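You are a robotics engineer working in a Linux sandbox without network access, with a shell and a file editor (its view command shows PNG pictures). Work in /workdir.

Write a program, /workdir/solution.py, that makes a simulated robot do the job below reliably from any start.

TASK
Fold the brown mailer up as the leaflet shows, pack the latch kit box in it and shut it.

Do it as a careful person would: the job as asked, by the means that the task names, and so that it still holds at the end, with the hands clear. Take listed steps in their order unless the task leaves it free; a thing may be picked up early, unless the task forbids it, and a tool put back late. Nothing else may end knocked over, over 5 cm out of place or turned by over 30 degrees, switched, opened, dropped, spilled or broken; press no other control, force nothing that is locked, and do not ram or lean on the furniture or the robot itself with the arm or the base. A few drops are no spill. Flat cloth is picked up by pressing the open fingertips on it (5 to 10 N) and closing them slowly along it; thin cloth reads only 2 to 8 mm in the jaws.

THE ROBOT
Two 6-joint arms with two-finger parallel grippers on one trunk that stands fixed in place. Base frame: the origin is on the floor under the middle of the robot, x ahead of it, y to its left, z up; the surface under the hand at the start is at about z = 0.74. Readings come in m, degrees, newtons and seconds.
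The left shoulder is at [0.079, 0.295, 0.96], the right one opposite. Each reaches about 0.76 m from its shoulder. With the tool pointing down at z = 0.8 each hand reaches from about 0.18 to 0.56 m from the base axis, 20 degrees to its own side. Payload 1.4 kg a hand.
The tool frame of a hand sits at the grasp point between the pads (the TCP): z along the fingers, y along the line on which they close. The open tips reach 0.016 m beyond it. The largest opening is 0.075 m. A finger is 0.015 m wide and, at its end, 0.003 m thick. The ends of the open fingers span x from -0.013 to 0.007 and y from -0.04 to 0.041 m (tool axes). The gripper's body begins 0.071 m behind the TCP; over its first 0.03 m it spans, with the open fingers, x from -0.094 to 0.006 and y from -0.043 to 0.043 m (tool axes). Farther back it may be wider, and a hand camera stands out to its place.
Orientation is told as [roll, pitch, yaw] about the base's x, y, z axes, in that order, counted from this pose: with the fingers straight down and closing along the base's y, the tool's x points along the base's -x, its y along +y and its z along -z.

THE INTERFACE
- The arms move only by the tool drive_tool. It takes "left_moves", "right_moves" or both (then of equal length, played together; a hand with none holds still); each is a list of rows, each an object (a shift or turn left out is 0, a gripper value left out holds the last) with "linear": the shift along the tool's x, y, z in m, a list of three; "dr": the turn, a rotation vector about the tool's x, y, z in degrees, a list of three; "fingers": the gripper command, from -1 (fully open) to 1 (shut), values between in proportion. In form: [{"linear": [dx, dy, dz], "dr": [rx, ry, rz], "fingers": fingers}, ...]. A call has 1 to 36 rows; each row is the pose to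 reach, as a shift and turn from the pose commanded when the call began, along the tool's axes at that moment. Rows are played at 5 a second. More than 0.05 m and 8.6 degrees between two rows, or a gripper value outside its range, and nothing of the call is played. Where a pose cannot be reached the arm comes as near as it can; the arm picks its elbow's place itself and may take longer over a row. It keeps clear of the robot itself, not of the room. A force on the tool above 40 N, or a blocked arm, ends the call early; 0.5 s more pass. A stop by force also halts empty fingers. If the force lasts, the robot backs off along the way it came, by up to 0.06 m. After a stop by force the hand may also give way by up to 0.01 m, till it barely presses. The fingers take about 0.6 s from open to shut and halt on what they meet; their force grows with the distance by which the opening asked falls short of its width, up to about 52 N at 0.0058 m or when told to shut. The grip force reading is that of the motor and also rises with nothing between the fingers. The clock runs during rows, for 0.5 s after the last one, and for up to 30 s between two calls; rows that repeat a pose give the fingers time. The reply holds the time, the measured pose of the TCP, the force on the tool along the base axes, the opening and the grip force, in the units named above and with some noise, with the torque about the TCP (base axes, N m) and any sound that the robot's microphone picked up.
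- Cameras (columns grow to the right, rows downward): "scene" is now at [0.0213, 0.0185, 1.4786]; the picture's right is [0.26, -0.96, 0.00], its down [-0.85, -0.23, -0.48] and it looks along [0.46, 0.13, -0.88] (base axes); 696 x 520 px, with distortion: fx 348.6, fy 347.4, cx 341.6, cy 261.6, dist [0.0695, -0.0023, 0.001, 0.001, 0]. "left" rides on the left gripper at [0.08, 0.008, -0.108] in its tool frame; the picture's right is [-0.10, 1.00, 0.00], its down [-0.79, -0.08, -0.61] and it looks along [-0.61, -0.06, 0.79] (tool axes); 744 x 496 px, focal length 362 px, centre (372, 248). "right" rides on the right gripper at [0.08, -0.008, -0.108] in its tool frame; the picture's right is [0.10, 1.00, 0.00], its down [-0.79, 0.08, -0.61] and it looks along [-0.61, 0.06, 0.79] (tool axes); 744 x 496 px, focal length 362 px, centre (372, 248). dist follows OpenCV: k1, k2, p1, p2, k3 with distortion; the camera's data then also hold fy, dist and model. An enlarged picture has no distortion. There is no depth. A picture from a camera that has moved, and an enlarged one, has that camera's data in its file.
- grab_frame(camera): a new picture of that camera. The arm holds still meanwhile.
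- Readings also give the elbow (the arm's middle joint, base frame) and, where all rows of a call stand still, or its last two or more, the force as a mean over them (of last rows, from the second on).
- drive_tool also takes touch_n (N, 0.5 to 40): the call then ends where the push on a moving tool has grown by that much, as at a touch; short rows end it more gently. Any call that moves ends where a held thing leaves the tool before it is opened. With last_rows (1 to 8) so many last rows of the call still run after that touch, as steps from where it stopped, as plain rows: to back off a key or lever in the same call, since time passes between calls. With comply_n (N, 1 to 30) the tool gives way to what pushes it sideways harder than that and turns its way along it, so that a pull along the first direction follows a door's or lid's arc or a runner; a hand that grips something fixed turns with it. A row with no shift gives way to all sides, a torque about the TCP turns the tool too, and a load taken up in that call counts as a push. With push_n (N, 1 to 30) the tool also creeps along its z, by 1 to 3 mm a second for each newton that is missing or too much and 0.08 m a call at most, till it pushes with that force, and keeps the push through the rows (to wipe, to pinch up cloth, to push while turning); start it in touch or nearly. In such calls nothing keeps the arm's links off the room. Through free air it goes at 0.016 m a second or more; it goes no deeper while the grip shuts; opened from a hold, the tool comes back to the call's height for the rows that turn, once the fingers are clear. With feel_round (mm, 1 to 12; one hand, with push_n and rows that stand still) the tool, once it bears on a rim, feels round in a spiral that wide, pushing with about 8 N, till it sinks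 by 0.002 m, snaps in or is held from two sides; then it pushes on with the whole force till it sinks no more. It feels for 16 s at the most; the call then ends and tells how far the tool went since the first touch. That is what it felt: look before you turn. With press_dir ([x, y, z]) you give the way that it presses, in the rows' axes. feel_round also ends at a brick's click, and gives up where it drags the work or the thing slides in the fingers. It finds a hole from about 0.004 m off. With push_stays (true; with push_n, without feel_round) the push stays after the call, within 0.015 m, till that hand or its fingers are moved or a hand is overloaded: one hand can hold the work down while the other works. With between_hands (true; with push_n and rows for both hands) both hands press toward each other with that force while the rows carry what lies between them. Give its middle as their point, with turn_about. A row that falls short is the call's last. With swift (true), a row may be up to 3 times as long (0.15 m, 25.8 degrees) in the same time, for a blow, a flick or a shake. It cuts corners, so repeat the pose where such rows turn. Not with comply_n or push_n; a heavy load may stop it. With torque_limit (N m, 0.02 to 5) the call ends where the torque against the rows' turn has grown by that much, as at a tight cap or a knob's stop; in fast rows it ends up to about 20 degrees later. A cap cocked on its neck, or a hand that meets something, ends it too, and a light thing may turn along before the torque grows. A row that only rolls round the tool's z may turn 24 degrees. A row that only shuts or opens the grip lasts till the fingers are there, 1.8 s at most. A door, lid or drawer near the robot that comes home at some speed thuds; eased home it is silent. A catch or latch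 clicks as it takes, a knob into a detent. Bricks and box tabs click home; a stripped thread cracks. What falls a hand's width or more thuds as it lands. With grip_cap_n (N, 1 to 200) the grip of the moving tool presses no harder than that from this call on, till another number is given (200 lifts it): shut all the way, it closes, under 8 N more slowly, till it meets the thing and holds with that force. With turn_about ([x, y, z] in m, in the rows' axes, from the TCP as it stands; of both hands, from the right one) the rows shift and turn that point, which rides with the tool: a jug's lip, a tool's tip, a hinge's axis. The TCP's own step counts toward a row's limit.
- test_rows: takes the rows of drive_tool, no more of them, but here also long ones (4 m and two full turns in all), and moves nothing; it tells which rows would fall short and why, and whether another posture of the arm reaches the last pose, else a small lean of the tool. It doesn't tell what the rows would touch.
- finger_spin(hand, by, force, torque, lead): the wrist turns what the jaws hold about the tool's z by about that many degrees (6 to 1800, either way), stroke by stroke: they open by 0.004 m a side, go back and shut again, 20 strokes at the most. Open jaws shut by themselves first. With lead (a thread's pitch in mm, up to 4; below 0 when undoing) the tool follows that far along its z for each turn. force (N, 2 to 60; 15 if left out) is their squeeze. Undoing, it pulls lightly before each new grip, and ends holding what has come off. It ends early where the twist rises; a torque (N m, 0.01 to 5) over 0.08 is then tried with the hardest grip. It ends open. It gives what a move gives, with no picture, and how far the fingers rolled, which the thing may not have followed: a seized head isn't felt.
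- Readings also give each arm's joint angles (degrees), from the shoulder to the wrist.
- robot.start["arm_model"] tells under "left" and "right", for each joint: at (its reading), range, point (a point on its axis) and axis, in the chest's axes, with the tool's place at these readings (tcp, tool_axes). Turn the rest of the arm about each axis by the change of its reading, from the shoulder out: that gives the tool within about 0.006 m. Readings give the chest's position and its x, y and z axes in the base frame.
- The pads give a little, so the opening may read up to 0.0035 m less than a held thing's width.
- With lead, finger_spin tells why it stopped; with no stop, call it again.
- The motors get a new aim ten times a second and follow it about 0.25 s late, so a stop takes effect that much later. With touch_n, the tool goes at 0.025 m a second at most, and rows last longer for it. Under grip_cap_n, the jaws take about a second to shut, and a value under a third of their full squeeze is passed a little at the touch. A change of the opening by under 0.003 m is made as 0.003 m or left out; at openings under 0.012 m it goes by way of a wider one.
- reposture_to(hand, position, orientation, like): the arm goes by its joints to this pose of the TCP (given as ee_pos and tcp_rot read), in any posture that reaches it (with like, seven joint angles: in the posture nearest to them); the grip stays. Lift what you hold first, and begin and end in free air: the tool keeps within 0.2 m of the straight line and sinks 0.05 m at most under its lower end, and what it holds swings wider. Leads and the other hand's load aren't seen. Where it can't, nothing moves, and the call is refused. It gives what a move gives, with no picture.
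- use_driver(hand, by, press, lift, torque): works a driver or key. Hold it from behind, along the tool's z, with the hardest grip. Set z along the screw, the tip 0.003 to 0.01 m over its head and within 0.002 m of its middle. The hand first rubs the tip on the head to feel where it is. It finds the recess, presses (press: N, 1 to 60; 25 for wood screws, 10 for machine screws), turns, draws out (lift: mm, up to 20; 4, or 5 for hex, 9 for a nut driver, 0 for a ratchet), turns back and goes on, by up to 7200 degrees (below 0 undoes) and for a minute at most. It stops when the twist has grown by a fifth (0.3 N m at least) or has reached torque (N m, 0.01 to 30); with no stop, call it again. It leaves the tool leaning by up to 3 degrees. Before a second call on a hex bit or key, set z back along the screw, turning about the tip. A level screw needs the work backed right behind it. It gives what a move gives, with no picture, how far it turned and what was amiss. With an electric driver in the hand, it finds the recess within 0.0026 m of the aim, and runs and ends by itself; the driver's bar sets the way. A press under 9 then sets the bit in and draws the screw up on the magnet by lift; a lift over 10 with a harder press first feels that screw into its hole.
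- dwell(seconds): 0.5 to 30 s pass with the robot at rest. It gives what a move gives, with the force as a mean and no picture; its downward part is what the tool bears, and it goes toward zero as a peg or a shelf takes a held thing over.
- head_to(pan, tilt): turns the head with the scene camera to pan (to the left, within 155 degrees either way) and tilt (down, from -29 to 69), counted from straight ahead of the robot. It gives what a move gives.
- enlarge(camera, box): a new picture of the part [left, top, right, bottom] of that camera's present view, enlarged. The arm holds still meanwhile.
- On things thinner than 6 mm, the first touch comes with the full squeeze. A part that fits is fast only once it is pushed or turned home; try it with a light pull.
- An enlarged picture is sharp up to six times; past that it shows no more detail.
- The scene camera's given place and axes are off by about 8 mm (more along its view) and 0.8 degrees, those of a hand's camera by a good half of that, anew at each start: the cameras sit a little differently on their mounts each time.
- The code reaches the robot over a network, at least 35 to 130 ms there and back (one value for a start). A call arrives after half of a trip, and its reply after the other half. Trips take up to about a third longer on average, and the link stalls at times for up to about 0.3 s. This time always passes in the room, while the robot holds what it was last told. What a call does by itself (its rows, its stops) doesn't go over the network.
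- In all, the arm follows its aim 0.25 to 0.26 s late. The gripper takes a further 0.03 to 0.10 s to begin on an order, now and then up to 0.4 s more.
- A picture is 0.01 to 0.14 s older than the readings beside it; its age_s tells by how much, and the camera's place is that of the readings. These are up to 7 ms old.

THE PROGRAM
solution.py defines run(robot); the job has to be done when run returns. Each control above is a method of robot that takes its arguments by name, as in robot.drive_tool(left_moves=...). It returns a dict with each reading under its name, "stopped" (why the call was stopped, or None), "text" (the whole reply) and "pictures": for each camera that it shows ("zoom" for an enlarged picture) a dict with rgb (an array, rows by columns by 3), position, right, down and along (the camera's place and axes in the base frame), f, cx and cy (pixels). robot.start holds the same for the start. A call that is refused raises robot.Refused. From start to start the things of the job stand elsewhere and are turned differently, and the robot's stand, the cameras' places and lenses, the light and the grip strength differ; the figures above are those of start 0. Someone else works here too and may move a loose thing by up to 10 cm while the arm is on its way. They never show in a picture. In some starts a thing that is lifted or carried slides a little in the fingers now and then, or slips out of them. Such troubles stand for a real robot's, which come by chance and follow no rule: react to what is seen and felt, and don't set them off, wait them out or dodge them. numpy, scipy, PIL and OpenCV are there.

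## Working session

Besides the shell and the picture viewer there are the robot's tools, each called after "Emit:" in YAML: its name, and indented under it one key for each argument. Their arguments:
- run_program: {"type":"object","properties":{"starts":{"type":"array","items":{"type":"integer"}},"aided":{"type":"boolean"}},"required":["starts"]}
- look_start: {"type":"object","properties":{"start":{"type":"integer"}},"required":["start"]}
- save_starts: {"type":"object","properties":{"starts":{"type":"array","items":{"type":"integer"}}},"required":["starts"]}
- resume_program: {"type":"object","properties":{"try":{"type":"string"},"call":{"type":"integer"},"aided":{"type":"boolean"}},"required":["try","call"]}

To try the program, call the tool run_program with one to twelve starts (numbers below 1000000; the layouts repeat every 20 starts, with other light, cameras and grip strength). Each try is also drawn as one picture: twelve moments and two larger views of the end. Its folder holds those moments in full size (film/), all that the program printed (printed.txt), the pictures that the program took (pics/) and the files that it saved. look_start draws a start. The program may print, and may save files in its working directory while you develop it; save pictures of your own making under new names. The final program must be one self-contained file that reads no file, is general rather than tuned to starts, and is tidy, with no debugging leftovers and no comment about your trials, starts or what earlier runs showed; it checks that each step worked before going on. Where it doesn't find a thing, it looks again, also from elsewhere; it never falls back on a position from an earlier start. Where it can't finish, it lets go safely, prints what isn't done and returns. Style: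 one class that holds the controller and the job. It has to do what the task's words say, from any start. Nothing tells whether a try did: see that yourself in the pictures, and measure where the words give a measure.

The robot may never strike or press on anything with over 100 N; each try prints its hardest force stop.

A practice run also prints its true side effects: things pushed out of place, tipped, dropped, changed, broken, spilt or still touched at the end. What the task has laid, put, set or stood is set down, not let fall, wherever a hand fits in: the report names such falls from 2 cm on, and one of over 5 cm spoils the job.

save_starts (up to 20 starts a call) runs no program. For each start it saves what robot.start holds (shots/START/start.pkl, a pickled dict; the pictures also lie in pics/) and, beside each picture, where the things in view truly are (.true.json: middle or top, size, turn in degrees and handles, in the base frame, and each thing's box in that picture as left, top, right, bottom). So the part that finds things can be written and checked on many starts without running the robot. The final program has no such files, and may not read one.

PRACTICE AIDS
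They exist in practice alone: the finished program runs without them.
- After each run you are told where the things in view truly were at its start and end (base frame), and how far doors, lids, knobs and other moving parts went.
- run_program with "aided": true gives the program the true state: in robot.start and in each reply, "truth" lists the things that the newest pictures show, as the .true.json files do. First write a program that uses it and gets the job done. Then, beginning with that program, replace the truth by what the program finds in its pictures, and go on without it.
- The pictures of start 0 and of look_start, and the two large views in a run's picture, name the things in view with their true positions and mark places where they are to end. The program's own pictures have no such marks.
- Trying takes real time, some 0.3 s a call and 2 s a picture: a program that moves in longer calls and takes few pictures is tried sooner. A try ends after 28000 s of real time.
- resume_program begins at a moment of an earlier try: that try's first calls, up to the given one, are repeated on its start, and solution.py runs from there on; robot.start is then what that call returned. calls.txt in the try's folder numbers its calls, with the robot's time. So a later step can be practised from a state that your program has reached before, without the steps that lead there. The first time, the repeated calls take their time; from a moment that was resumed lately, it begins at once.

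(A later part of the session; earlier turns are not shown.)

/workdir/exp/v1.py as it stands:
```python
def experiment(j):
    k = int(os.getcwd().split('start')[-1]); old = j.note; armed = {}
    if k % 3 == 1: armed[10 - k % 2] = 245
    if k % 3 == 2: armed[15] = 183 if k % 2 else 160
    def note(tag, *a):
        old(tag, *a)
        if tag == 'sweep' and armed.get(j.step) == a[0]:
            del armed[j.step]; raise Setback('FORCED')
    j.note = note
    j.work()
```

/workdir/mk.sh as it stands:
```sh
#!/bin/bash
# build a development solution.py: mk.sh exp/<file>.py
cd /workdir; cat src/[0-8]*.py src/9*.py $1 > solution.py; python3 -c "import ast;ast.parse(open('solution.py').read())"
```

```bash
cd /workdir; cat src/20_control.py src/30_prepare.py
```

```text
class MailerJob:
    """The controller of the two arms, and the job."""

    def __init__(self, robot):
        self.robot = robot
        self.reply = robot.start
        self.arms = {hand: read_arm(robot.start, hand) for hand in HANDS}
        self.scene = robot.start["pictures"]["scene"]
        self.scene_error = np.zeros(6)
        self.frame = BLANK_PLACE.copy()
        self.creases = dict(FLAT)
        self.holder = None
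        self.high = False
        self.clicks = 0

    # ---- Moving ----

    def joints(self, hand):
        rough = np.radians(self.reply[hand + "_joint angles"])[JOINTS]
        return solve_joints(self.arms[hand], *read_pose(self.reply, hand), rough, as_read=True)[0]

    def gap(self, hand):
        return self.reply[hand + "_opening"] * 1000

    def where(self, hand):
        """Where the fingertips are, in the mailer's frame as that hand counts it."""
        arm = self.arms[hand]
        tip = true_pose(arm, self.joints(hand), arm.way)[0]
        return to_frame(self.frame, tip) * [SIDE[hand], 1, 1]

    def aimed(self, hand):
        """The goal that a hand was last given, without its push."""
        arm, mirror = self.arms[hand], np.array([SIDE[hand], 1, 1])
        tip, tool, _ = true_pose(arm, arm.aim, 0.0)
        axes = (turn([0, 0, self.frame[2]]) * mirror).T @ tool * [1, SIDE[hand], 1]
        return goal(to_frame(self.frame, tip) * mirror, axes, arm.opening * 1000)

    def in_base(self, hand, target):
        """A goal in the base frame. For the left hand, goals are mirrored: u runs to the left."""
        place, axes, opening, force = target
        mirror = np.array([SIDE[hand], 1, 1])
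        basis = turn([0, 0, self.frame[2]]) * mirror
        return (to_base(self.frame, place * mirror), basis @ axes * [1, SIDE[hand], 1],
                opening / 1000, np.r_[basis @ force[:3], SIDE[hand] * basis @ force[3:]])

    def lead(self, hand, plan):
        """Rows of (joint command, opening) for a plan of (joint aim, opening, force). Each joint
        is led by its lag and by what the force bends it."""
        arm, rows = self.arms[hand], []
        for q, arm.opening, arm.force in plan:
            arm.way = np.clip(arm.way + (q - arm.aim) / 0.002, -1, 1)
            lead = LAG * arm.way + arm.force @ error_terms(arm, q, 0.0)[2] / STIFFNESS
            arm.aim, arm.sent = q, np.clip(q + lead, *(arm.limits + [0.005, -0.005]).T)
            rows.append((arm.sent, arm.opening))
        return rows

    def hear(self, reply):
        self.reply = reply
        self.clicks += str(reply.get("heard")).count("click")

    def send(self, rows, options):
        """One call of the robot. Tells why it was cut short, if it was."""
        moves = {hand + "_moves": [] for hand in rows}
        for hand in rows:
            arm = self.arms[hand]
            origin, axes = arm.command
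            for q, opening in rows[hand]:
                arm.command = chain(arm, q)[:2]
                moves[hand + "_moves"].append({
                    "linear": (axes.T @ (arm.command[0] - origin)).tolist(),
                    "dr": np.degrees(turn_vector(axes.T @ arm.command[1])).tolist(),
                    "fingers": float(np.clip(1 - opening / 0.0375, -1, 1))})
        try:
            self.hear(self.robot.drive_tool(**moves, **options))
        except self.robot.Refused as refusal:
            return str(refusal)
        return self.reply["stopped"] or "out of reach" in self.reply["text"] and "a pose was out of reach"

    def play(self, plans, **options):
        """Play the hands' plans. The robot stops whenever card slides from between two pads;
        unless that card was meant to be held, the move is taken up again."""
        carrying, resumed = self.has_kit(), 0
        starts = {hand: arm.sent for hand, arm in self.arms.items()}
        rows = split_rows(self.arms, starts, {hand: self.lead(hand, plans[hand]) for hand in plans})
        while count := len(next(iter(rows.values()))):
            done = int(np.ceil(count / np.ceil(count / 36)))
            trouble = self.send({hand: rows[hand][:done] for hand in rows}, options)
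            if not trouble:
                rows = {hand: rows[hand][done:] for hand in rows}
                continue
            starts = {hand: self.joints(hand) for hand in HANDS}
            for hand, arm in self.arms.items():
                arm.command = read_pose(self.reply, hand)
            slid, resumed = re.search(r"row (\d+).*held thing left", trouble), resumed + 1
            if not slid or carrying or resumed > 4 or self.holder and self.gap(self.holder) < 0.5:
                for hand, arm in self.arms.items():
                    arm.aim = arm.sent = starts[hand]
                    arm.way, arm.force = np.zeros(6), np.zeros(6)
                raise Setback(trouble)
            rows = split_rows(self.arms, starts, {
                hand: rows.get(hand, [(arm.sent, arm.opening)] * count)[int(slid[1]) - 1:]
                for hand, arm in self.arms.items()})

    def posture(self, hand, tip, tool, near):
        q, miss = solve_joints(self.arms[hand], tip, tool, near)
        if miss > 0.02:
            raise Setback(f"the {hand} arm does not reach its place")
        return q

    def move(self, speed=80.0, **goals):
        """Move hands in straight lines through goals of the mailer's frame, at `speed` mm a
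        second. Two hands reach their goals in step."""
        plans = {hand: [] for hand in goals}
        state = {hand: (*true_pose(self.arms[hand], self.arms[hand].aim, 0.0)[:2],
                        self.arms[hand].opening, self.arms[hand].force) for hand in goals}
        for k in range(max(len(way) for way in goals.values())):
            ends, count = {}, 1
            for hand, way in goals.items():
                ends[hand] = self.in_base(hand, way[min(k, len(way) - 1)])
                length = np.linalg.norm(ends[hand][0] - state[hand][0]) * 1000
                angle = np.linalg.norm(turn_vector(ends[hand][1] @ state[hand][1].T))
                count = max(count, length / (speed * ROW_TIME), np.degrees(angle) / 6,
                            abs(ends[hand][2] - state[hand][2]) / 0.02,
                            np.linalg.norm(ends[hand][3] - state[hand][3]) / 2)
            count = int(np.ceil(count - 0.01))
            for hand, plan in plans.items():
                (p0, r0, o0, f0), (p1, r1, o1, f1) = state[hand], ends[hand]
                spin = turn_vector(r1 @ r0.T)
                for share in np.arange(1, count + 1) / count:
                    q = self.posture(hand, p0 + share * (p1 - p0), turn(share * spin) @ r0,
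                                     plan[-1][0] if plan else self.arms[hand].aim)
                    plan.append((q, o0 + share * (o1 - o0), f0 + share * (f1 - f0)))
            state = ends
        self.play(plans)

    def grip(self, hand, opening, cap=200):
        """Set a hand's jaws (mm), squeezing with `cap` N at most."""
        arm = self.arms[hand]
        self.play({hand: [(arm.aim, opening / 1000, arm.force)]}, grip_cap_n=cap)

    def swing(self, **goals):
        """Move arms by their joints to (joint aims, opening in mm)."""
        count = 1
        for hand, (q, _) in goals.items():
            arm = self.arms[hand]
            poses = [chain(arm, step)[:2] for step in np.linspace(arm.aim, q, 11)]
            for (p0, r0), (p1, r1) in zip(poses, poses[1:]):
                count = max(count, 10 * np.linalg.norm(p1 - p0) / 0.036,
                            10 * np.degrees(np.linalg.norm(turn_vector(r1 @ r0.T))) / 6.5)
        self.play({hand: [(step, opening / 1000, np.zeros(6))
                          for step in np.linspace(self.arms[hand].aim, q, int(np.ceil(count)) + 1)[1:]]
                   for hand, (q, opening) in goals.items()})

    def reach(self, **goals):
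        """Swing hands through free air to one goal each."""
        self.swing(**{hand: (self.posture(hand, *self.in_base(hand, target)[:2], self.arms[hand].at),
                             target[2]) for hand, target in goals.items()})

    def park(self, *hands):
        """Take hands to their own sides, out of the scene camera's view of the work."""
        self.swing(**{hand: (self.posture(hand, np.array([0.24, -0.44 * SIDE[hand], 0.95]), TOOL_DOWN,
                                          self.arms[hand].at), 0.0) for hand in hands})

    def wait(self, seconds):
        self.hear(self.robot.dwell(seconds=seconds))

    def let_go(self):
        """Ease off, open the jaws, draw both hands back along their fingers, and park them."""
        with suppress(Setback):
            if self.has_kit():
                self.set_kit_aside()
        for hand in sorted(HANDS, key=lambda hand: hand == self.holder):
            with suppress(Setback):
                self.move(**{hand: [self.aimed(hand)]})
                if self.gap(hand) > 1:
                    self.grip(hand, min(self.gap(hand) + 12, 75))
            for shift, back in ((0, 0, 5), 50), ((20, 0, 20), 40), ((20, 0, 50), 0):
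                with suppress(Setback):
                    if self.aimed(hand)[0][2] < 190:
                        self.move(**{hand: [shifted(self.aimed(hand), shift, back)]})
            with suppress(Setback):
                self.park(hand)
            self.settle(hand)
        self.holder = None

    def settle(self, hand):
        """Give an arm its command outright, which a stopped move leaves in doubt."""
        arm = self.arms[hand]
        tcp, tool = chain(arm, arm.sent)[:2]
        angles = Rotation.from_matrix(tool @ TOOL_DOWN).as_euler("xyz", degrees=True)
        with suppress(self.robot.Refused):
            self.reply = self.robot.reposture_to(
                hand=hand, position=tcp.tolist(), orientation=angles.tolist(),
                like=self.reply[hand + "_joint angles"])
            arm.command = tcp, tool

    # ---- Looking ----

    def look(self, points, margin=12):
        """An enlarged, corrected picture of the scene round some points of the base frame."""
        pixels = project(moved(self.scene, self.scene_error), points)
        low, high = pixels.min(0) - margin, pixels.max(0) + margin
        size = np.array([4, 3]) * max(29, *((high - low) / [4, 3]))
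        size = np.minimum(size, [692, 519])
        corner = np.clip((low + high - size) / 2, 0, [696, 520] - size)
        box = [int(v) for v in (*corner, *(corner + size))]
        picture = self.robot.enlarge(camera="scene", box=box)["pictures"]["zoom"]
        return moved(picture, self.scene_error)

    def turn_head(self, pan, tilt):
        if np.abs(np.subtract(self.reply["head pan, tilt"], (pan, tilt))).max() > 1:
            self.reply = self.robot.head_to(pan=pan, tilt=tilt)
            self.scene = self.robot.grab_frame(camera="scene")["pictures"]["scene"]

    def capsules(self):
        """Rough shapes round both arms: two ends and a radius each."""
        shapes = []
        for hand, arm in self.arms.items():
            q = self.joints(hand)
            tip, tool, _ = true_pose(arm, q, 0.0)
            points, axes = chain(arm, q)[2:]
            in_tool = [((-52, 0, -105), (-52, 0, -190), 58), ((73, 0, -130), (-20, 0, -130), 17),
                       ((-51, -25, -100), (-51, 25, -100), 58), ((73, 0, -130), (73, 0, -130), 30)]
            for y in np.array([1, -1]) * (self.gap(hand) / 2 + 3):
                in_tool += [((-6, y, -3), (-16, y, -60), 12), ((-18, y, -35), (-45, y, -70), 28)]
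            shapes += [(tip + tool @ a / 1000, tip + tool @ b / 1000, r / 1000) for a, b, r in in_tool]
            shapes += [(points[2], points[3], 0.06), (points[3], points[4], 0.05),
                       (points[4] - 0.07 * axes[4], points[4] + 0.07 * axes[4], 0.045)]
        return shapes

    def measure(self, frame, shape, loose, reaches=(24, 14, 9, 5)):
        """Fit the mailer near a frame, as it was or with some creases bent to `shape`. Tells
        whether the picture bears the fit out."""
        guesses = [self.creases] + [{**self.creases, **shape}] * bool(shape)
        extent = np.vstack([to_base(frame, pose_model(creases)[2]) for creases in guesses])
        view = make_view(self.look(extent), self.capsules())
        fit = fit_mailer(view, frame, guesses, loose, reaches)
        self.note("measure", view, fit)
        if agreement(view, *fit) < 0.7:
            return False
        self.frame, self.creases = fit
        self.frame[2] = (self.frame[2] + 1.5 * np.pi) % (2 * np.pi) - 1.5 * np.pi
        return True

    def locate(self, shape=None):
        """Measure the mailer where it should be."""
        shape = shape or {}
        standing = [wall for wall in ("front", "back") if self.creases[wall] > 20 and wall not in shape]
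        if not self.measure(self.frame, shape, [*shape, *standing], (14, 9, 5)):
            raise Setback("the mailer is not as expected")

    def search(self, shape):
        """Look for the mailer, if need be all over the bench, with any crease at any angle."""
        if self.measure(self.frame, shape, [*FLAT]):
            return
        for pose in HEAD_POSES:
            self.turn_head(*pose)
            frames = [frame for frame in search_mailer(self.look(BENCH), self.frame, self.creases)
                      if np.cos(frame[2] - self.frame[2]) > 0]
            if any(self.measure(frame, shape, [*FLAT]) for frame in [*frames, self.frame]):
                self.turn_head(*HEAD_POSES[0])
                return
        raise Unfinished("the mailer was lost from sight")

    def find_blank(self):
        """Find the flat blank, and correct the scene camera by its known shape."""
        self.scene_error = np.zeros(6)
        for pose in HEAD_POSES:
            self.turn_head(*pose)
            for frame in search_mailer(self.look(BENCH), BLANK_PLACE, FLAT):
                fit = fit_blank(self.look(to_base(frame, lifted(BLANK, 0))), frame,
                                [0.008] * 3 + [0.012] * 3 + [0.05, 0.05, 0.2], (24, 16, 8, 4, 3))
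                if fit and fit.share > 0.7 and fit.count > 200:
                    self.frame, self.scene_error, self.creases = fit.frame, fit.camera, dict(FLAT)
                    self.note("blank")
                    return
        raise Unfinished("the flat mailer was not found")

    def view_postures(self, hand):
        """Varied postures in which a hand's camera sees the blank."""
        arm, postures = self.arms[hand], []
        centre = to_base(self.frame, (25 * SIDE[hand], 35, 0))
        outward = unit((centre - arm.points[0]) * [1, 1, 0])
        for roll, lean, side in ((-75, 20, 0), (-40, 35, -25), (0, 10, 0), (0, 40, 0),
                                 (40, 30, 25), (75, 20, 0), (100, 35, -15)):
            for extra in sorted(range(-45, 45, 5), key=abs):
                along = (turn(outward * np.radians(side * SIDE[hand]))
                         @ (outward * np.tan(np.radians(lean + extra)) - [0, 0, 1]))
                tool = tool_axes(along, -outward) @ turn([0, 0, np.radians(roll * SIDE[hand])])
                sight = tool @ unit([-0.38, 0, 0.92])
                tip = centre - 0.31 * sight - tool @ ([0.08, 0, -0.108] - TIP)
                q, miss = solve_joints(arm, tip, tool, arm.at)
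                room = np.hypot(*(centre - 0.31 * sight - arm.points[0])[:2])
                if miss < 0.001 and tip[2] > TABLE + 0.07 and tip[0] > 0.2 and room > 0.145:
                    postures.append(q)
                    break
        return postures

    def calibrate(self, hand):
        """Learn an arm's errors from its camera's views of the flat blank."""
        arm, views = self.arms[hand], []
        for q in self.view_postures(hand):
            self.swing(**{hand: (q, 75.0)})
            self.wait(0.5)
            picture = self.robot.grab_frame(camera=hand)["pictures"][hand]
            fit = fit_blank(picture, self.frame, [0.03] * 3 + [0.1] * 3 + [1e-6] * 3,
                            (40, 30, 20, 12, 6, 3, 3), gripper_mask(hand))
            views.append((picture, fit, self.joints(hand), arm.way.copy()))
        self.park(hand)
        self.note("views", views)
        good = [view for view in views if view[1] and view[1].share > 0.75]
        if len(good) < 4:
            raise Setback(f"the {hand} camera did not make out the mailer")
        tcp, tool = chain(arm, views[0][2])[:2]
        seen = find_fingertips([view[0] for view in views], tool)
        if seen is None:
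            raise Setback(f"the {hand} camera did not make out the fingertips")
        error, misses = fit_errors(arm, good, tool.T @ (seen - tcp))
        self.note("calibration", hand, misses * 1000, tool.T @ (seen - tcp) * 1000)
        if np.median(misses) > 0.002:
            raise Setback(f"the views of the {hand} camera do not agree")
        arm.error = error

    # ---- The kit box ----

    def find_kit(self):
        """The kit box's frame, from a wide picture and a close one."""
        for pose in HEAD_POSES:
            self.turn_head(*pose)
            kit = fit_kit(self.look(BENCH))
            if kit is not None:
                kit = fit_kit(self.look(kit_corners(kit), 25), kit[:2])
            if kit is not None:
                self.turn_head(*HEAD_POSES[0])
                self.note("kit", kit)
                return kit
        raise Unfinished("the kit box was not found")

    def over_kit(self, kit, height, opening=0.0, lean=(0, 0)):
        """The right hand's goal above a kit box, with the jaws across its short side. It leans
        about the tool's x and y."""
        axes = leaning(0, 0, np.degrees(kit[2] - self.frame[2])) @ turn([*lean, 0])
        place = to_frame(self.frame, to_base(kit, (0, 0, height + 25 * abs(lean[0]))))
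        return goal(place + axes[:, 0] * 7, axes, opening)

    def plan_grip(self, kit):
        """The kit box's frame taken the handier way round, and the lean that the reach demands."""
        arm, options = self.arms["right"], []
        for yaw in kit[2], kit[2] + np.pi:
            frame = np.array([*kit[:2], yaw])
            tip, tool = self.in_base("right", self.over_kit(frame, 25))[:2]
            q, miss = solve_joints(arm, tip, tool, arm.at)
            lean = turn_vector(tool.T @ true_pose(arm, q, 0.0)[1])[:2]
            options.append((miss - 0.001 * np.cos(yaw - KIT_PLACE[2]), frame, lean))
        return min(options, key=lambda option: option[0])[1:]

    def has_kit(self):
        return self.arms["right"].opening == 0 and abs(self.gap("right") - KIT[1]) < 5

    def take_kit(self, kit):
        """Grip the kit box and lift it just clear. Tells the lean that it keeps in the jaws."""
        kit, lean = self.plan_grip(kit)
        self.reach(right=self.over_kit(kit, 85, 75, lean))
        now = fit_kit(self.look(kit_corners(kit), 60), kit[:2])
        self.note("hover", now, lean)
        if now is not None and (np.hypot(*(now - kit)[:2]) > 0.008 or abs(np.sin(now[2] - kit[2])) > 0.2):
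            raise Setback("the kit box has been moved")
        self.move(right=[self.over_kit(kit, 40, 75, lean)])
        self.move(40, right=[self.over_kit(kit, 8, 75, lean)])
        if self.where("right")[2] > self.aimed("right")[0][2] + 7:
            raise Setback("a finger came down on the kit box")
        self.grip("right", 0, 30)
        self.note("gripped")
        if not self.has_kit():
            raise Setback("the kit box was missed")
        self.carry_kit(self.over_kit(kit, 24, 0, lean))
        return lean * [0, 1]

    def carry_kit(self, *goals):
        self.move(right=goals)
        if not self.has_kit():
            raise Setback("the kit box slipped")

    def set_kit_aside(self, lean=(0, 0)):
        """Set the held kit box down at its waiting place, by way of the front if the box is up."""
        place, axes = self.aimed("right")[:2]
        if self.creases["right inner"] > 45 and place[0] < 200:
            self.carry_kit(*(goal(at, axes) for at in ((*place[:2], 92), *KIT_ROUTE[1::-1])))
        self.carry_kit(self.over_kit(KIT_PLACE, 24, 0, lean), self.over_kit(KIT_PLACE, 14, 0, lean))
        self.move(20, right=[self.over_kit(KIT_PLACE, 8, 0, lean)])
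        self.grip("right", 75)
        self.move(right=[self.over_kit(KIT_PLACE, 70, 75, lean)])

    def clear_kit(self):
        """Take the kit box out of the way of the folding."""
        kit = self.find_kit()
        if np.hypot(*(kit - KIT_PLACE)[:2]) > 0.015 or abs(np.sin(kit[2] - KIT_PLACE[2])) > 0.25:
            self.set_kit_aside(self.take_kit(kit))
            self.park("right")
            return False
        return True

    # ---- Placing the mailer ----

    def is_at(self, target, slack=1.0):
        return np.all(np.abs(self.frame - target) < slack * np.array([0.007, 0.015, 0.045]))

    def drag(self, target):
        """Slide the mailer toward a frame under two fingertips on its flat side flaps."""
        start = self.frame

        def place(hand, share, w):
            spot = to_base(start + share * (target - start), (135 * SIDE[hand], 20, w))
            return to_frame(start, spot) * [SIDE[hand], 1, 1]

        def at(hand, share, w, press=0.0, pull=0.0):
            axes = turn([0, 0, SIDE[hand] * (target[2] - start[2])]) @ leaning(170, 25, -15)
            way = unit(place(hand, share + 0.1, w) - place(hand, share, w))
            return goal(place(hand, share, w), axes, 0, (pull * way - [0, 0, press]) * loads[hand])

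        # The finger that has farther to go presses harder, or the card would stay behind it.
        ways = {hand: np.linalg.norm(place(hand, 1, 0) - place(hand, 0, 0)) for hand in HANDS}
        loads = {hand: 3 + 7 * way / max(ways.values()) for hand, way in ways.items()}
        self.reach(**{hand: at(hand, 0, 70) for hand in HANDS})
        self.move(150, **{hand: [at(hand, 0, 12)] for hand in HANDS})
        self.move(30, **{hand: [at(hand, 0, 3), at(hand, 0, 3, 1)] for hand in HANDS})
        self.move(max(20, max(ways.values()) / 4),
                  **{hand: [at(hand, k, 3, 1, 0.55) for k in (0.1, 0.4, 0.8, 1.1)] for hand in HANDS})
        self.move(**{hand: [at(hand, 1.05, 3), at(hand, 1.05, 70)] for hand in HANDS})
        self.frame = target.copy()
        if not self.measure(self.frame, {}, []):
            self.park(*HANDS)
            self.search({})

    def square_up(self, slack=1.0):
        """Bring the mailer, while its side flaps lie flat, to where both arms reach all round it."""
        for count in range(8):
            if self.is_at(BLANK_PLACE, max(slack, count / 2)):
                return
            self.drag(BLANK_PLACE)
            self.note("dragged")
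        raise Setback("the mailer did not slide to its place")
```

```bash
cd /workdir; cat src/40_fold.py src/50_shut.py
```

```text
    # ---- Holding ----

    def pin(self, hand, u, v, force, opening):
        """Pin the card to the table with two fingertips, so that it cannot turn either."""
        axes = leaning(180, 45, 0)
        self.move(150, **{hand: [goal((u + 30, v, 100), axes, opening), goal((u, v, 12), axes, opening)]})
        self.move(30, **{hand: [goal((u, v, 3.5), axes, opening),
                                goal((u, v, 3.5), axes, opening, (0, 0, -force))]})

    def unpin(self, hand):
        here = self.aimed(hand)
        self.move(40, **{hand: [here, shifted(here, (0, 0, 12))]})
        self.move(150, **{hand: [shifted(here, (30, 0, 97))]})

    def clamp_front(self, hand):
        """Grip the front wall, which then stands upright in the jaws."""
        axes = leaning(180, 45, 0)
        self.reach(**{hand: goal((90, -64, 110), axes, 50)})
        self.locate()
        self.move(**{hand: [goal((45, -64, 75), axes, 50), goal((40, -64, 38), axes, 50)]})
        self.move(**{hand: [goal((40, -62, 38), axes, 25), by_front()]})
        self.move(**{hand: [by_front(), by_front(), by_front(press=8)]})
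        if self.gap(hand) < 0.5:
            raise Setback("the front wall was missed")

    def unclamp_front(self, hand):
        axes = leaning(180, 45, 0)
        self.move(**{hand: [by_front()]})
        self.grip(hand, 30)
        self.move(**{hand: [goal((45, -60, 75), axes, 30), goal((80, -60, 110), axes, 30)]})

    def take_lid(self, hand):
        """Grip the upright lid, above its wing if that is folded."""
        high = self.creases[hand + " wing"] > 45
        back = min(self.creases["back"] + self.creases["lid"] / 2, 90)
        around = by_lid(high, back=back, opening=70)
        self.reach(**{hand: shifted(around, back=100)})
        self.move(**{hand: [around, by_lid(high, back=back, opening=10)]})
        self.grip(hand, 0, 4)
        self.move(50, **{hand: [by_lid(high, back=(back + 88.5) / 2), by_lid(high)]})
        self.grip(hand, 0)
        self.note("lid")
        if self.gap(hand) < 0.5:
            raise Setback("the lid was missed")
        self.move(**{hand: [by_lid(high, press=8)]})
        self.leave_lid()
        self.holder, self.high = hand, high

    def leave_lid(self):
        if self.holder:
            hand, self.holder = self.holder, None
            self.move(50, **{hand: [by_lid(self.high)]})
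            self.grip(hand, 70)
            self.move(150, **{hand: [shifted(by_lid(self.high, opening=70), back=100)]})

    def steady(self, hand, place):
        """Have a hand hold the mailer by its lid, and slide it to a place."""
        if self.holder != hand:
            self.take_lid(hand)
            self.locate({"back": 88.5})
        aim = place + [0.008, 0, 0] * np.sign(place - self.frame)
        for _ in range(3):
            if self.is_at(place, 1.3):
                break
            self.move(**{hand: [by_lid(self.high)]})
            self.frame = aim.copy()
            self.move(40, **{hand: [by_lid(self.high)]})
            self.locate()
            aim += 0.7 * (place - self.frame)
        self.move(**{hand: [by_lid(self.high, press=8)]})
        self.note("steady")

    # ---- Folding ----

    def sweep(self, hand, path, angles, limit=2.0):
        """Push a panel round its crease. `path` gives the hand's goal and the panel's axes at
        an angle; the push is adapted to how far the soft wrist stays behind."""
        extra = np.zeros(3)
        for first, last in zip(angles, angles[1:]):
            goals = []
            for angle in np.linspace(first, last, 3)[1:]:
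                target, axes = path(angle)
                goals.append(goal(*target[:3], target[3][:3] + axes @ extra))
            self.move(50, **{hand: goals})
            behind = axes.T @ (target[0] - self.where(hand))
            extra = np.clip(extra + 0.1 * behind, np.negative(limit), limit)
            self.note("sweep", last, behind)
            if np.linalg.norm(behind) > 22:
                raise Setback("the card does not give way")

    def prise_front(self, hand):
        """Crease the flat front wall with one hand, so that it keeps a gap: one fingertip pins
        the card behind the crease, the other pad squeezes the wall's edge and is swung up."""
        span, hinge = 70.5, np.array([-1.0, 0, 0])
        pin = np.array([55, -121.8 + span, CARD])

        def at(angle, press, gap, rise=0.0, share=1.0):
            end = on_panel("front", (55, -121.8, 0), front=angle) - [0, max(gap, 0), 0]
            axes, middle = tool_axes(cross(end - pin, hinge), -hinge), (pin + end) / 2
            twist = cross(pin - middle, np.array([0, 0, -press / 1000])) * share
            return goal(middle - axes[:, 2] + [0, 0, rise], axes, span + gap, (0, 0, -press),
                        twist + 0.1 * min(angle / 13, 1) * hinge)

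        self.reach(**{hand: at(0, 0, 4.5, 80)})
        self.locate()
        for _ in range(4):
            self.move(150, **{hand: [at(0, 0, 4.5, 40), at(0, 0, 4.5, 8)]})
            self.move(20, **{hand: [at(0, 0, 4.5), at(0, 20, 4.5, share=0.3)]})
            self.grip(hand, span - 12, 12)
            self.note("bite")
            self.move(**{hand: [at(0, 22, -12, share=0.6)]})
            self.move(**{hand: [at(angle, 22, -12) for angle in range(6, 37, 6)]})
            self.note("prised")
            self.grip(hand, span + 4.5)
            self.move(60, **{hand: [at(36, 6, 4.5), at(36, 0, 4.5, share=0), at(36, 0, 4.5, 40, 0)]})
            self.locate({"front": 20})
            if self.creases["front"] > 20:
                return
        raise Setback("the front wall's edge kept slipping off the pad")

    def raise_front(self, hand, other):
        """Get a pad under the front wall's edge, and fold the wall well past upright."""
        axes = turn([np.radians(12), 0, 0]) @ leaning(180, 15, 0)

        def at(angle, push=1.0):
            slope = np.radians(max(78, angle))
            face = folded("front", {"front": angle})[0]
            place = (on_panel("front", (65, -121.8, 0), front=angle)
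                     + 12 * np.array([0, np.cos(slope), -np.sin(slope)]))
            force = push * face @ [0, np.interp(angle, (20, 70), (3.5, 0)),
                                   np.interp(angle, (132, 146), (3.5, 8))]
            return pad(place, axes, 40, force, facing=-1), face

        self.square_up(2)
        if self.creases["front"] < 20:
            self.park(other)
            self.prise_front(hand)
        first = max(20, self.creases["front"] - 10)
        start = at(first, 0)[0]
        self.reach(**{hand: shifted(start, (0, -8, 50)), other: goal((70, 36, 100), leaning(180, 45, 0))})
        self.pin(other, 40, 34, 17, 36)
        self.move(**{hand: [shifted(start, (0, -8, 0))]})
        self.move(20, **{hand: [goal(*start[:3], (0, 3, 0))]})
        self.sweep(hand, at, [first] + [a for a in (30, 45, 60, 75, 90, 110, 130, 140, 147) if a > first])
        self.wait(CREASE_TIME)
        self.note("over")
        self.move(60, **{hand: [at(a, max(a - 85, 0) / 55)[0] for a in range(130, 69, -10)]})
        self.move(**{hand: [shifted(at(70)[0], (0, -5, 60))]})
        self.unpin(other)

    def raise_back(self, hand, other):
        """Tip the mailer by its front wall to get a finger under the lid's wing, and lift by
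        that. Then fold the back wall over by the lid, the other hand holding clear of it."""
        def under(u, w, tilt):
            return poke(np.array([u, 198, w]), np.zeros(3), leaning(172, tilt, -95))

        def at(angle, push=1.0, u=66):
            angles = {"back": angle, "lid": 6 * push}
            face = folded("lid", angles)[0]
            axes = leaning(172, np.interp(angle, (10, 20, 75, 120), (74, 78, 78, 66)), -95)
            place = on_panel("lid", (u, 192, 0), **angles)
            return poke(place, face[:, 2], axes, push * face @ [0.3, -0.4, 1.8]), face

        if self.creases["back"] < 20:
            self.square_up(2)
            self.reach(**{hand: under(175, 70, 60)})
            self.clamp_front(other)
            self.move(**{hand: [under(160, 8, 60)], other: [by_front(10)]})
            self.note("tipped")
            self.move(50, **{hand: [under(120, 10, 63), under(90, 17, 68), under(76, 22, 72)]})
            self.unclamp_front(other)
            self.pin(other, 25, 0, 15, 40)
            self.locate({"back": 8, hand + " wing": 15})
            self.sweep(hand, lambda angle: at(angle, u=76), [5, 20, 30, 45, 60, 75], (0, 0, 2))
            self.move(60, **{hand: [at(a, max(a - 35, 0) / 40, 76)[0] for a in range(66, 20, -9)]})
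            self.unpin(other)
            self.locate({"back": 30})
            if self.creases["back"] < 15:
                raise Setback("the finger did not get under the lid")
            first = 21
        else:
            first = min(self.creases["back"] - 10, 66)
            self.reach(**{hand: shifted(at(first, 0, 175)[0], (0, 0, 30)),
                          other: goal((195, 0, 100), leaning(180, 45, 0))})
            self.move(**{hand: [at(first, 0, 150)[0], at(first, 0)[0]]})
        self.pin(other, 165, 0, 20, 70)
        self.move(60, **{hand: [at(a, max(a - 35, 0) / 40)[0] for a in np.linspace(first, 75, 7)]})
        self.sweep(hand, at, [75, 90, 105, 120, 132, 142], (0, 0, 2))
        self.wait(CREASE_TIME)
        self.note("over")
        self.move(**{hand: [at(a, max(a - 80, 0) / 60)[0] for a in range(130, 69, -10)]})
        self.move(**{hand: [shifted(at(70)[0], (100, 5, 10))]})
        self.unpin(other)

    def fold_flap(self, hand, flap):
        """Fold an ear or a wing well past square with a fingertip, and let it spring back."""
        place, first, last, force = FLAP_PUSHES[flap]
        self.steady(OTHER[hand], FLAP_PLACE)
        stand = {"front": self.creases["front"], "back": 89 if flap == "wing" else 87}

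        def at(angle, push=1.0):
            angles = {**stand, flap: angle}
            face = folded(flap, angles)[0]
            axes = leaning(*(np.array(first) + np.subtract(last, first) * max(angle, 0) / 142))
            return poke(on_panel(flap, place, **angles), face[:, 2], axes, force * push * face[:, 2]), face

        behind = min(self.creases[f"{hand} {flap}"], 0) - 18
        start = at(behind, 0)[0]
        self.reach(**{hand: shifted(start, (60, -10 * (flap != "front_ear"), 40 * (flap != "wing")))})
        self.move(**{hand: [shifted(start, (25, 0, 5)), start]})
        self.sweep(hand, at, [behind, 15, 45, 75, 100, 120, 135, 144], 1.5)
        self.wait(CREASE_TIME)
        self.note("over")
        self.move(**{hand: [at(a, max(a - 80, 0) / 60)[0] for a in range(130, 59, -10)]})
        self.move(150, **{hand: [shifted(at(60)[0], (60, 0, 30))]})

    def right_front(self, hand):
        """Nudge the front wall upright."""
        def at(angle, push=0.0):
            face = folded("front", {"front": angle})[0]
            return poke(on_panel("front", (55, -111, 0), front=angle), face[:, 2],
                        leaning(165, 35, 0), push * face[:, 2])

        self.reach(**{hand: shifted(at(62), (30, 0, 50))})
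        self.move(**{hand: [at(62)]})
        self.move(30, **{hand: [at(77, 0.3), at(92, 0.8), at(92, 0.8)]})
        self.move(60, **{hand: [at(75), shifted(at(62), (30, 0, 50))]})
        self.note("righted")

    def lift_side(self, hand):
        """Tip the mailer to get a finger under a side flap, and stand the flap up."""
        other = OTHER[hand]
        if self.creases["front"] < 83:
            self.right_front(hand)
        # A wing that leans forward would catch the rising flap, so the lid leans back if it can.
        back = 76 if self.creases[other + " outer"] < 45 else 86
        axes = rolling(16)[0][1]
        self.reach(**{hand: goal((260, -5, 70), axes)})
        self.move(**{hand: [goal((245, -5, 9), axes)], other: [by_lid(tip=7, back=back)]})
        self.note("tipped")
        self.move(50, **{hand: [goal((210, -5, 9), axes), goal((207, -5, 25), axes)]})
        self.move(50, **{hand: [rolling(22)[0], rolling(26)[0]],
                         other: [by_lid(back=back), by_lid(back=back, press=8)]})
        self.sweep(hand, rolling, [26, 55, 85, 110, 120, 135], 1.0)
        self.move(**{other: [by_lid(press=8)]})

    def catch_side(self, hand):
        """Get the jaws round a side flap that is rolled part of the way, and stand it up again."""
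        if self.creases[hand + " outer"] > 80:
            goals = [goal(*rolling(245)[0][:2], 45)]
        else:
            goals = [pad(np.array([u, -5, 43]), leaning(135, 45, -90), 72, (-push, 0, 0))
                     for u, push in ((145, 0), (120, 0.5), (96, 1.5))]
        self.reach(**{hand: shifted(goals[0], back=90)})
        self.move(50, **{hand: goals})
        self.note("caught")

    def roll_side(self, hand):
        """Roll a side flap over the ears into the box."""
        self.steady(OTHER[hand], BOX_PLACE)
        if self.creases[hand + " top"] + self.creases[hand + " inner"] < 50:
            self.lift_side(hand)
            self.sweep(hand, rolling, [135, 150, 165, 180, 200, 220, 245], 1.0)
        else:
            self.catch_side(hand)
            if self.creases[hand + " outer"] <= 80:
                self.sweep(hand, lambda slope: rolling(slope, 3), [200, 201, 220, 245], 1.0)
        self.move(**{hand: [rolling(245)[0], rolling(270)[0]]})
        self.note("closed")
        if self.gap(hand) > 25:
            raise Setback("the side wall did not close")
        self.latch(hand)

    def latch(self, hand):
        """Pinch a rolled wall's tabs to their slots, and press with the palm till both have
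        clicked. Then seat them with the jaws open."""
        axes = leaning(90, 50, -90)

        def at(w, opening, press=0.0):
            return goal((88.5, 32, w), axes, opening, (0, 0, -press), (0.05 * press, 0, 0))

        for pinch in 3, 6, 3:
            self.grip(hand, 22)
            self.move(40, **{hand: [at(15, 22), at(15, 8.5), at(15, 8.5)]})
            self.note("pinched")
            self.grip(hand, 0, pinch)
            self.move(20, **{hand: [at(13, 0, 4), at(12, 0, 20), at(12, 0, 20)]})
            self.note("pressed")
            self.move(20, **{hand: [at(15, 0)]})
            if self.clicks >= 2:
                break
        self.grip(hand, 22)
        self.move(20, **{hand: [at(13, 22, 4), at(12, 22, 24), at(12, 22, 24)]})
        self.note("pressed")
        self.move(20, **{hand: [at(16, 22)]})
        self.move(**{hand: [shifted(at(16, 22), back=100), goal((190, -30, 110), axes, 22)]})
    # ---- Packing and shutting ----

    def is_packed(self):
        picture = self.look(to_base(self.frame, [(-100, -70, 0), (100, 70, 70)]), 25)
        for low in 25, 12, 0:
            kit = fit_kit(picture, self.frame[:2], low)
            if kit is not None:
                return np.all(np.abs(to_frame(self.frame, kit_corners(kit)))[:, :2] < (92, 66))
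        return False

    def pack(self):
        """Carry the kit box round the front of the open wing, and set it down inside."""
        self.leave_lid()
        self.park(*HANDS)
        if self.is_packed():
            return True
        kit = self.find_kit()
        axes = leaning(90, 11, 0) @ turn([*self.take_kit(kit), 0])
        self.carry_kit(*(goal(place, axes) for place in KIT_ROUTE))
        self.move(20, right=[goal((7, 3, 14), axes)])
        self.grip("right", 58)
        self.note("down")
        self.move(right=[goal(place, axes, 58) for place in ((7, 0, 60), (7, -5, 95), (190, -20, 110))])
        return False

    def crease_tuck(self, hand):
        """Pinch the tuck flap and roll it forward."""
        def at(angle, press=0.0, opening=0.0):
            place, crease = on_panel("tuck", (52, 272, CARD / 2), back=89.5, tuck=angle), [52, 60, 179]
            bend = press / 4 * min(angle / 13, 1)
            force = np.array([0, bend, -press])
            return goal(place, turn([np.radians(angle), 0, 0]) @ leaning(180, 58, 0), opening, force,
                        cross((crease - place) / 1000, force) + [0.16 * bend, 0, 0])

        self.park(OTHER[hand])
        self.steady(hand, LID_PLACE)
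        self.move(50, **{hand: [by_lid(self.high)]})
        self.grip(hand, 16)
        self.holder = None
        self.move(**{hand: [at(0, 0, 16)]})
        self.grip(hand, 0)
        self.move(**{hand: [at(angle, 4) for angle in np.linspace(0, 86, 7)]})
        self.wait(CREASE_TIME)
        self.note("over")
        self.move(**{hand: [at(angle, (angle - 45) / 10) for angle in (75, 60, 45)]})
        self.grip(hand, 20)
        self.move(**{hand: [shifted(at(45, 0, 20), back=70)]})

    def tuck_in(self, hand):
        """With one finger behind the lid and one on its flap, steer the flap into the box. A lid
        that leans forward already is taken up as it stands."""
        lean = self.creases["lid"] if self.creases["lid"] > 14 else 0.0

        def at(slope):
            lid, far, roll, gap, *push = along(TUCK_COURSE, slope)
            if lean > lid:
                lid, far, gap, push = lean, min(far, 38), 0, (0, np.interp(slope - lean, (70, 110), (0, -3)))
            place = on_panel("tuck", (15, 236.5 + far, 0), back=90.5, lid=lid, tuck=slope - lid)
            axes = turn([np.radians(roll), 0, 0]) @ leaning(180, 45, 0)
            face, origin = folded("lid", {"back": 90.5, "lid": lid})
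            opening = (place - origin) @ face[:, 2] / (axes[:, 1] @ face[:, 2]) + gap
            return pad(place, axes, min(opening, 74), (0, *push), facing=-1), np.eye(3)

        first = lean + self.creases["tuck"] - 15 if lean else 25
        start = at(first)[0]
        if lean:
            self.reach(**{hand: shifted(start, (40, 0, 45))})
        self.move(**{hand: [shifted(start, (40, 0, 35)), start]})
        slopes = [slope for slope in (50, 72, 98, 112, 126, 144, 160, 175, 183) if slope > first + 5]
        self.sweep(hand, at, [first, *slopes], 1.0)

    def press_lid(self, hand):
        """Press the lid home with the rear finger, while the front one lets the flap go."""
        def at(lid, roll, opening, press):
            place = on_panel("lid", (15, 121.9 + 60, 0), back=90.5, lid=lid)
            return goal(*pad(place, turn([np.radians(roll), 0, 0]) @ leaning(180, 45, 0), opening)[:3],
                        (0, 0, -press), (-press * opening / 2000, 0, 0))

        self.move(20, **{hand: [at(73, 12, 52, 7), at(78, 6, 64, 9)]})
        self.note("opened")
        self.move(20, **{hand: [at(84, 0, 74, 11), at(91, -4, 74, 14)]})
        self.wait(CREASE_TIME)
        self.note("pressed")
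        self.move(30, **{hand: [at(90, -4, 74, 0), at(70, -4, 74, 0)]})
        self.move(**{hand: [shifted(at(70, -4, 74, 0), (40, 10, 70))]})

    def shut_lid(self, hand):
        self.tuck_in(hand)
        self.press_lid(hand)
        self.park(hand)
```

```bash
cd /workdir; ./mk.sh exp/v1.py; mkdir -p old/v88; cp src/*.py old/v88/
```

```text
(no output)
```

Emit:
run_program:
  starts: [12,13,14,15,16,17,18,19,20,21,22,23]
  aided: true

```text
start 12: the program crashed; ended at 0 s after 0 calls; force stops 0; side effects: none; picture: runs/088_start12/film.png
truly, at the start (base frame, m): brown mailer middle [0.387, 0.031, 0.741], turned -98.0 degrees; latch kit box middle [0.384, -0.291, 0.754], turned -95.0 degrees; brown mailer inside top [0.391, 0.03, 0.743], turned -98.0 degrees; brown mailer left front ear middle [0.316, 0.159, 0.741], turned to -0.0 degrees (shut 90.0, open 0.0); brown mailer front wall middle [0.298, 0.044, 0.741], turned to 0.0 degrees (shut 90.0, open 0.0); brown mailer left outer wall middle [0.405, 0.154, 0.741], turned to -0.0 degrees (shut 90.0, open 0.0); brown mailer left wall top middle [0.411, 0.189, 0.741], turned to 0.0 degrees (shut 90.0, open 0.0); brown mailer left inner wall middle [0.416, 0.223, 0.741], turned to 0.0 degrees (shut 90.0, open 0.0); brown mailer left back ear middle [0.492, 0.132, 0.741], turned to 0.0 degrees (shut 90.0, open 0.0); brown mailer back wall middle [0.477, 0.017, 0.741], turned to -0.0 degrees (shut 90.0, open 0.0); brown mailer right front ear middle [0.282, -0.071, 0.741], turned to -0.0 degrees (shut 90.0, open 0.0); brown mailer right outer wall middle [0.369, -0.093, 0.741], turned to -0.0 degrees (shut 90.0, open 0.0); brown mailer right wall top middle [0.363, -0.127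, 0.741], turned to 0.0 degrees (shut 90.0, open 0.0); brown mailer right back ear middle [0.458, -0.097, 0.741], turned to 0.0 degrees (shut 90.0, open 0.0); brown mailer left lid wing middle [0.581, 0.108, 0.741], turned to 0.0 degrees (shut 90.0, open 0.0); brown mailer lid middle [0.564, 0.004, 0.741], turned to -0.0 degrees (shut 90.0, open 0.0)
truly, at the end (base frame, m): brown mailer middle [0.387, 0.031, 0.741], turned -98.0 degrees; latch kit box middle [0.384, -0.291, 0.754], turned -95.0 degrees; brown mailer inside top [0.391, 0.03, 0.743], turned -98.0 degrees; brown mailer left front ear middle [0.316, 0.159, 0.741], turned to -0.0 degrees (shut 90.0, open 0.0); brown mailer front wall middle [0.298, 0.044, 0.741], turned to 0.0 degrees (shut 90.0, open 0.0); brown mailer left outer wall middle [0.405, 0.154, 0.741], turned to -0.0 degrees (shut 90.0, open 0.0); brown mailer left wall top middle [0.411, 0.189, 0.741], turned to 0.0 degrees (shut 90.0, open 0.0); brown mailer left inner wall middle [0.416, 0.223, 0.741], turned to 0.0 degrees (shut 90.0, open 0.0); brown mailer left back ear middle [0.492, 0.132, 0.741], turned to 0.0 degrees (shut 90.0, open 0.0); brown mailer back wall middle [0.477, 0.017, 0.741], turned to -0.0 degrees (shut 90.0, open 0.0); brown mailer right front ear middle [0.282, -0.071, 0.741], turned to -0.0 degrees (shut 90.0, open 0.0); brown mailer right outer wall middle [0.369, -0.093, 0.741], turned to -0.0 degrees (shut 90.0, open 0.0); brown mailer right wall top middle [0.363, -0.127, 0.741], turned to 0.0 degrees (shut 90.0, open 0.0); brown mailer right back ear middle [0.458, -0.097, 0.741], turned to 0.0 degrees (shut 90.0, open 0.0); brown mailer left lid wing middle [0.581, 0.108, 0.741], turned to 0.0 degrees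 (shut 90.0, open 0.0); brown mailer lid middle [0.564, 0.004, 0.741], turned to -0.0 degrees (shut 90.0, open 0.0)
truly, parts that move: brown mailer left front ear turns from 90 (shut) to 0 (open) degrees: -0 at the start, -0 to -0 on the way, -0 at the end; brown mailer front wall turns from 90 (shut) to 0 (open) degrees: 0 at the start, 0 to 0 on the way, 0 at the end; brown mailer left outer wall turns from 90 (shut) to 0 (open) degrees: -0 at the start, -0 to -0 on the way, -0 at the end; brown mailer left wall top turns from 90 (shut) to 0 (open) degrees: 0 at the start, 0 to 0 on the way, 0 at the end; brown mailer left inner wall turns from 90 (shut) to 0 (open) degrees: 0 at the start, 0 to 0 on the way, 0 at the end; brown mailer left back ear turns from 90 (shut) to 0 (open) degrees: 0 at the start, 0 to 0 on the way, 0 at the end; brown mailer back wall turns from 90 (shut) to 0 (open) degrees: -0 at the start, -0 to -0 on the way, -0 at the end; brown mailer right front ear turns from 90 (shut) to 0 (open) degrees: -0 at the start, -0 to -0 on the way, -0 at the end
Traceback (most recent call last):
  File "solution.py", line 1741, in run
    try: experiment(job); print('DONE')
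         ~~~~~~~~~~^^^^^
  File "solution.py", line 1755, in experiment
    j.work()
    ~~~~~~^^
  File "solution.py", line 1625, in work
    self.achieve("the arms could not be calibrated", self.survey)
    ~~~~~~~~~~~~^^^^^^^^^^^^^^^^^^^^^^^^^^^^^^^^^^^^^^^^^^^^^^^^^
  File "solution.py", line 1681, in achieve
    self.save(str(self.step)); log(f'=== {self.step} call {self.robot.n} t {self.reply["clock"]:.0f} real {time.time()-T0:.0f}: {what}'); self.first = True
    ~~~~~~~~~^^^^^^^^^^^^^^^^
  File "solution.py", line 1674, in save
    pickle.dump((self.robot.n, {k: v for k, v in self.__dict__.items() if k not in ('robot','shots','skip','stop_at','max_fail')}), open(f'cp_{name}.pkl', 'wb'))
    ~~~~~~~~~~~^^^^^^^^^^^^^^^^^^^^^^^^^^^^^^^^^^^^^^^^^^^^^^^^^^^^^^^^^^^^^^^^^^^^^^^^^^^^^^^^^^^^^^^^^^^^^^^^^^^^^^^^^^^^^^^^^^^^^^^^^^^^^^^^^^^^^^^^^^^^^^^^^^
AttributeError: Can't get local object 'experiment.<locals>.note'

start 13: the program crashed; ended at 0 s after 0 calls; force stops 0; side effects: none; picture: runs/088_start13/film.png
truly, at the start (base frame, m): brown mailer middle [0.364, 0.087, 0.741], turned -69.0 degrees; latch kit box middle [0.332, -0.242, 0.754], turned 89.0 degrees; brown mailer inside top [0.368, 0.088, 0.743], turned -69.0 degrees; brown mailer left outer wall middle [0.319, 0.203, 0.741], turned to -0.0 degrees (shut 90.0, open 0.0); brown mailer right front ear middle [0.323, -0.054, 0.741], turned to -0.0 degrees (shut 90.0, open 0.0); brown mailer left wall top middle [0.306, 0.236, 0.741], turned to 0.0 degrees (shut 90.0, open 0.0); brown mailer left back ear middle [0.405, 0.227, 0.741], turned to 0.0 degrees (shut 90.0, open 0.0); brown mailer left inner wall middle [0.294, 0.268, 0.741], turned to 0.0 degrees (shut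 90.0, open 0.0); brown mailer left front ear middle [0.239, 0.163, 0.741], turned to -0.0 degrees (shut 90.0, open 0.0); brown mailer back wall middle [0.449, 0.12, 0.741], turned to -0.0 degrees (shut 90.0, open 0.0); brown mailer right wall top middle [0.422, -0.062, 0.741], turned to 0.0 degrees (shut 90.0, open 0.0); brown mailer right inner wall middle [0.435, -0.094, 0.741], turned to 0.0 degrees (shut 90.0, open 0.0); brown mailer right outer wall middle [0.41, -0.03, 0.741], turned to -0.0 degrees (shut 90.0, open 0.0); brown mailer front wall middle [0.28, 0.054, 0.741], turned to 0.0 degrees (shut 90.0, open 0.0); brown mailer left lid wing middle [0.494, 0.25, 0.741], turned to 0.0 degrees (shut 90.0, open 0.0); brown mailer lid middle [0.532, 0.152, 0.741], turned to -0.0 degrees (shut 90.0, open 0.0)
truly, at the end (base frame, m): brown mailer middle [0.364, 0.087, 0.741], turned -69.0 degrees; latch kit box middle [0.332, -0.242, 0.754], turned 89.0 degrees; brown mailer inside top [0.368, 0.088, 0.743], turned -69.0 degrees; brown mailer left outer wall middle [0.319, 0.203, 0.741], turned to -0.0 degrees (shut 90.0, open 0.0); brown mailer right front ear middle [0.323, -0.054, 0.741], turned to -0.0 degrees (shut 90.0, open 0.0); brown mailer left wall top middle [0.306, 0.236, 0.741], turned to 0.0 degrees (shut 90.0, open 0.0); brown mailer left back ear middle [0.405, 0.227, 0.741], turned to 0.0 degrees (shut 90.0, open 0.0); brown mailer left inner wall middle [0.294, 0.268, 0.741], turned to 0.0 degrees (shut 90.0, open 0.0); brown mailer left front ear middle [0.239, 0.163, 0.741], turned to -0.0 degrees (shut 90.0, open 0.0); brown mailer back wall middle [0.449, 0.12, 0.741], turned to -0.0 degrees (shut 90.0, open 0.0); brown mailer right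 wall top middle [0.422, -0.062, 0.741], turned to 0.0 degrees (shut 90.0, open 0.0); brown mailer right inner wall middle [0.435, -0.094, 0.741], turned to 0.0 degrees (shut 90.0, open 0.0); brown mailer right outer wall middle [0.41, -0.03, 0.741], turned to -0.0 degrees (shut 90.0, open 0.0); brown mailer front wall middle [0.28, 0.054, 0.741], turned to 0.0 degrees (shut 90.0, open 0.0); brown mailer left lid wing middle [0.494, 0.25, 0.741], turned to 0.0 degrees (shut 90.0, open 0.0); brown mailer lid middle [0.532, 0.152, 0.741], turned to -0.0 degrees (shut 90.0, open 0.0)
truly, parts that move: brown mailer left outer wall turns from 90 (shut) to 0 (open) degrees: -0 at the start, -0 to -0 on the way, -0 at the end; brown mailer right front ear turns from 90 (shut) to 0 (open) degrees: -0 at the start, -0 to -0 on the way, -0 at the end; brown mailer left wall top turns from 90 (shut) to 0 (open) degrees: 0 at the start, 0 to 0 on the way, 0 at the end; brown mailer left back ear turns from 90 (shut) to 0 (open) degrees: 0 at the start, 0 to 0 on the way, 0 at the end; brown mailer left inner wall turns from 90 (shut) to 0 (open) degrees: 0 at the start, 0 to 0 on the way, 0 at the end; brown mailer left front ear turns from 90 (shut) to 0 (open) degrees: -0 at the start, -0 to -0 on the way, -0 at the end; brown mailer back wall turns from 90 (shut) to 0 (open) degrees: -0 at the start, -0 to -0 on the way, -0 at the end; brown mailer right wall top turns from 90 (shut) to 0 (open) degrees: 0 at the start, 0 to 0 on the way, 0 at the end
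Traceback (most recent call last):
  File "solution.py", line 1741, in run
    try: experiment(job); print('DONE')
         ~~~~~~~~~~^^^^^
  File "solution.py", line 1755, in experiment
    j.work()
    ~~~~~~^^
  File "solution.py", line 1625, in work
    self.achieve("the arms could not be calibrated", self.survey)
    ~~~~~~~~~~~~^^^^^^^^^^^^^^^^^^^^^^^^^^^^^^^^^^^^^^^^^^^^^^^^^
  File "solution.py", line 1681, in achieve
    self.save(str(self.step)); log(f'=== {self.step} call {self.robot.n} t {self.reply["clock"]:.0f} real {time.time()-T0:.0f}: {what}'); self.first = True
    ~~~~~~~~~^^^^^^^^^^^^^^^^
  File "solution.py", line 1674, in save
    pickle.dump((self.robot.n, {k: v for k, v in self.__dict__.items() if k not in ('robot','shots','skip','stop_at','max_fail')}), open(f'cp_{name}.pkl', 'wb'))
    ~~~~~~~~~~~^^^^^^^^^^^^^^^^^^^^^^^^^^^^^^^^^^^^^^^^^^^^^^^^^^^^^^^^^^^^^^^^^^^^^^^^^^^^^^^^^^^^^^^^^^^^^^^^^^^^^^^^^^^^^^^^^^^^^^^^^^^^^^^^^^^^^^^^^^^^^^^^^^
AttributeError: Can't get local object 'experiment.<locals>.note'

start 14: the program crashed; ended at 0 s after 0 calls; force stops 0; side effects: none; picture: runs/088_start14/film.png
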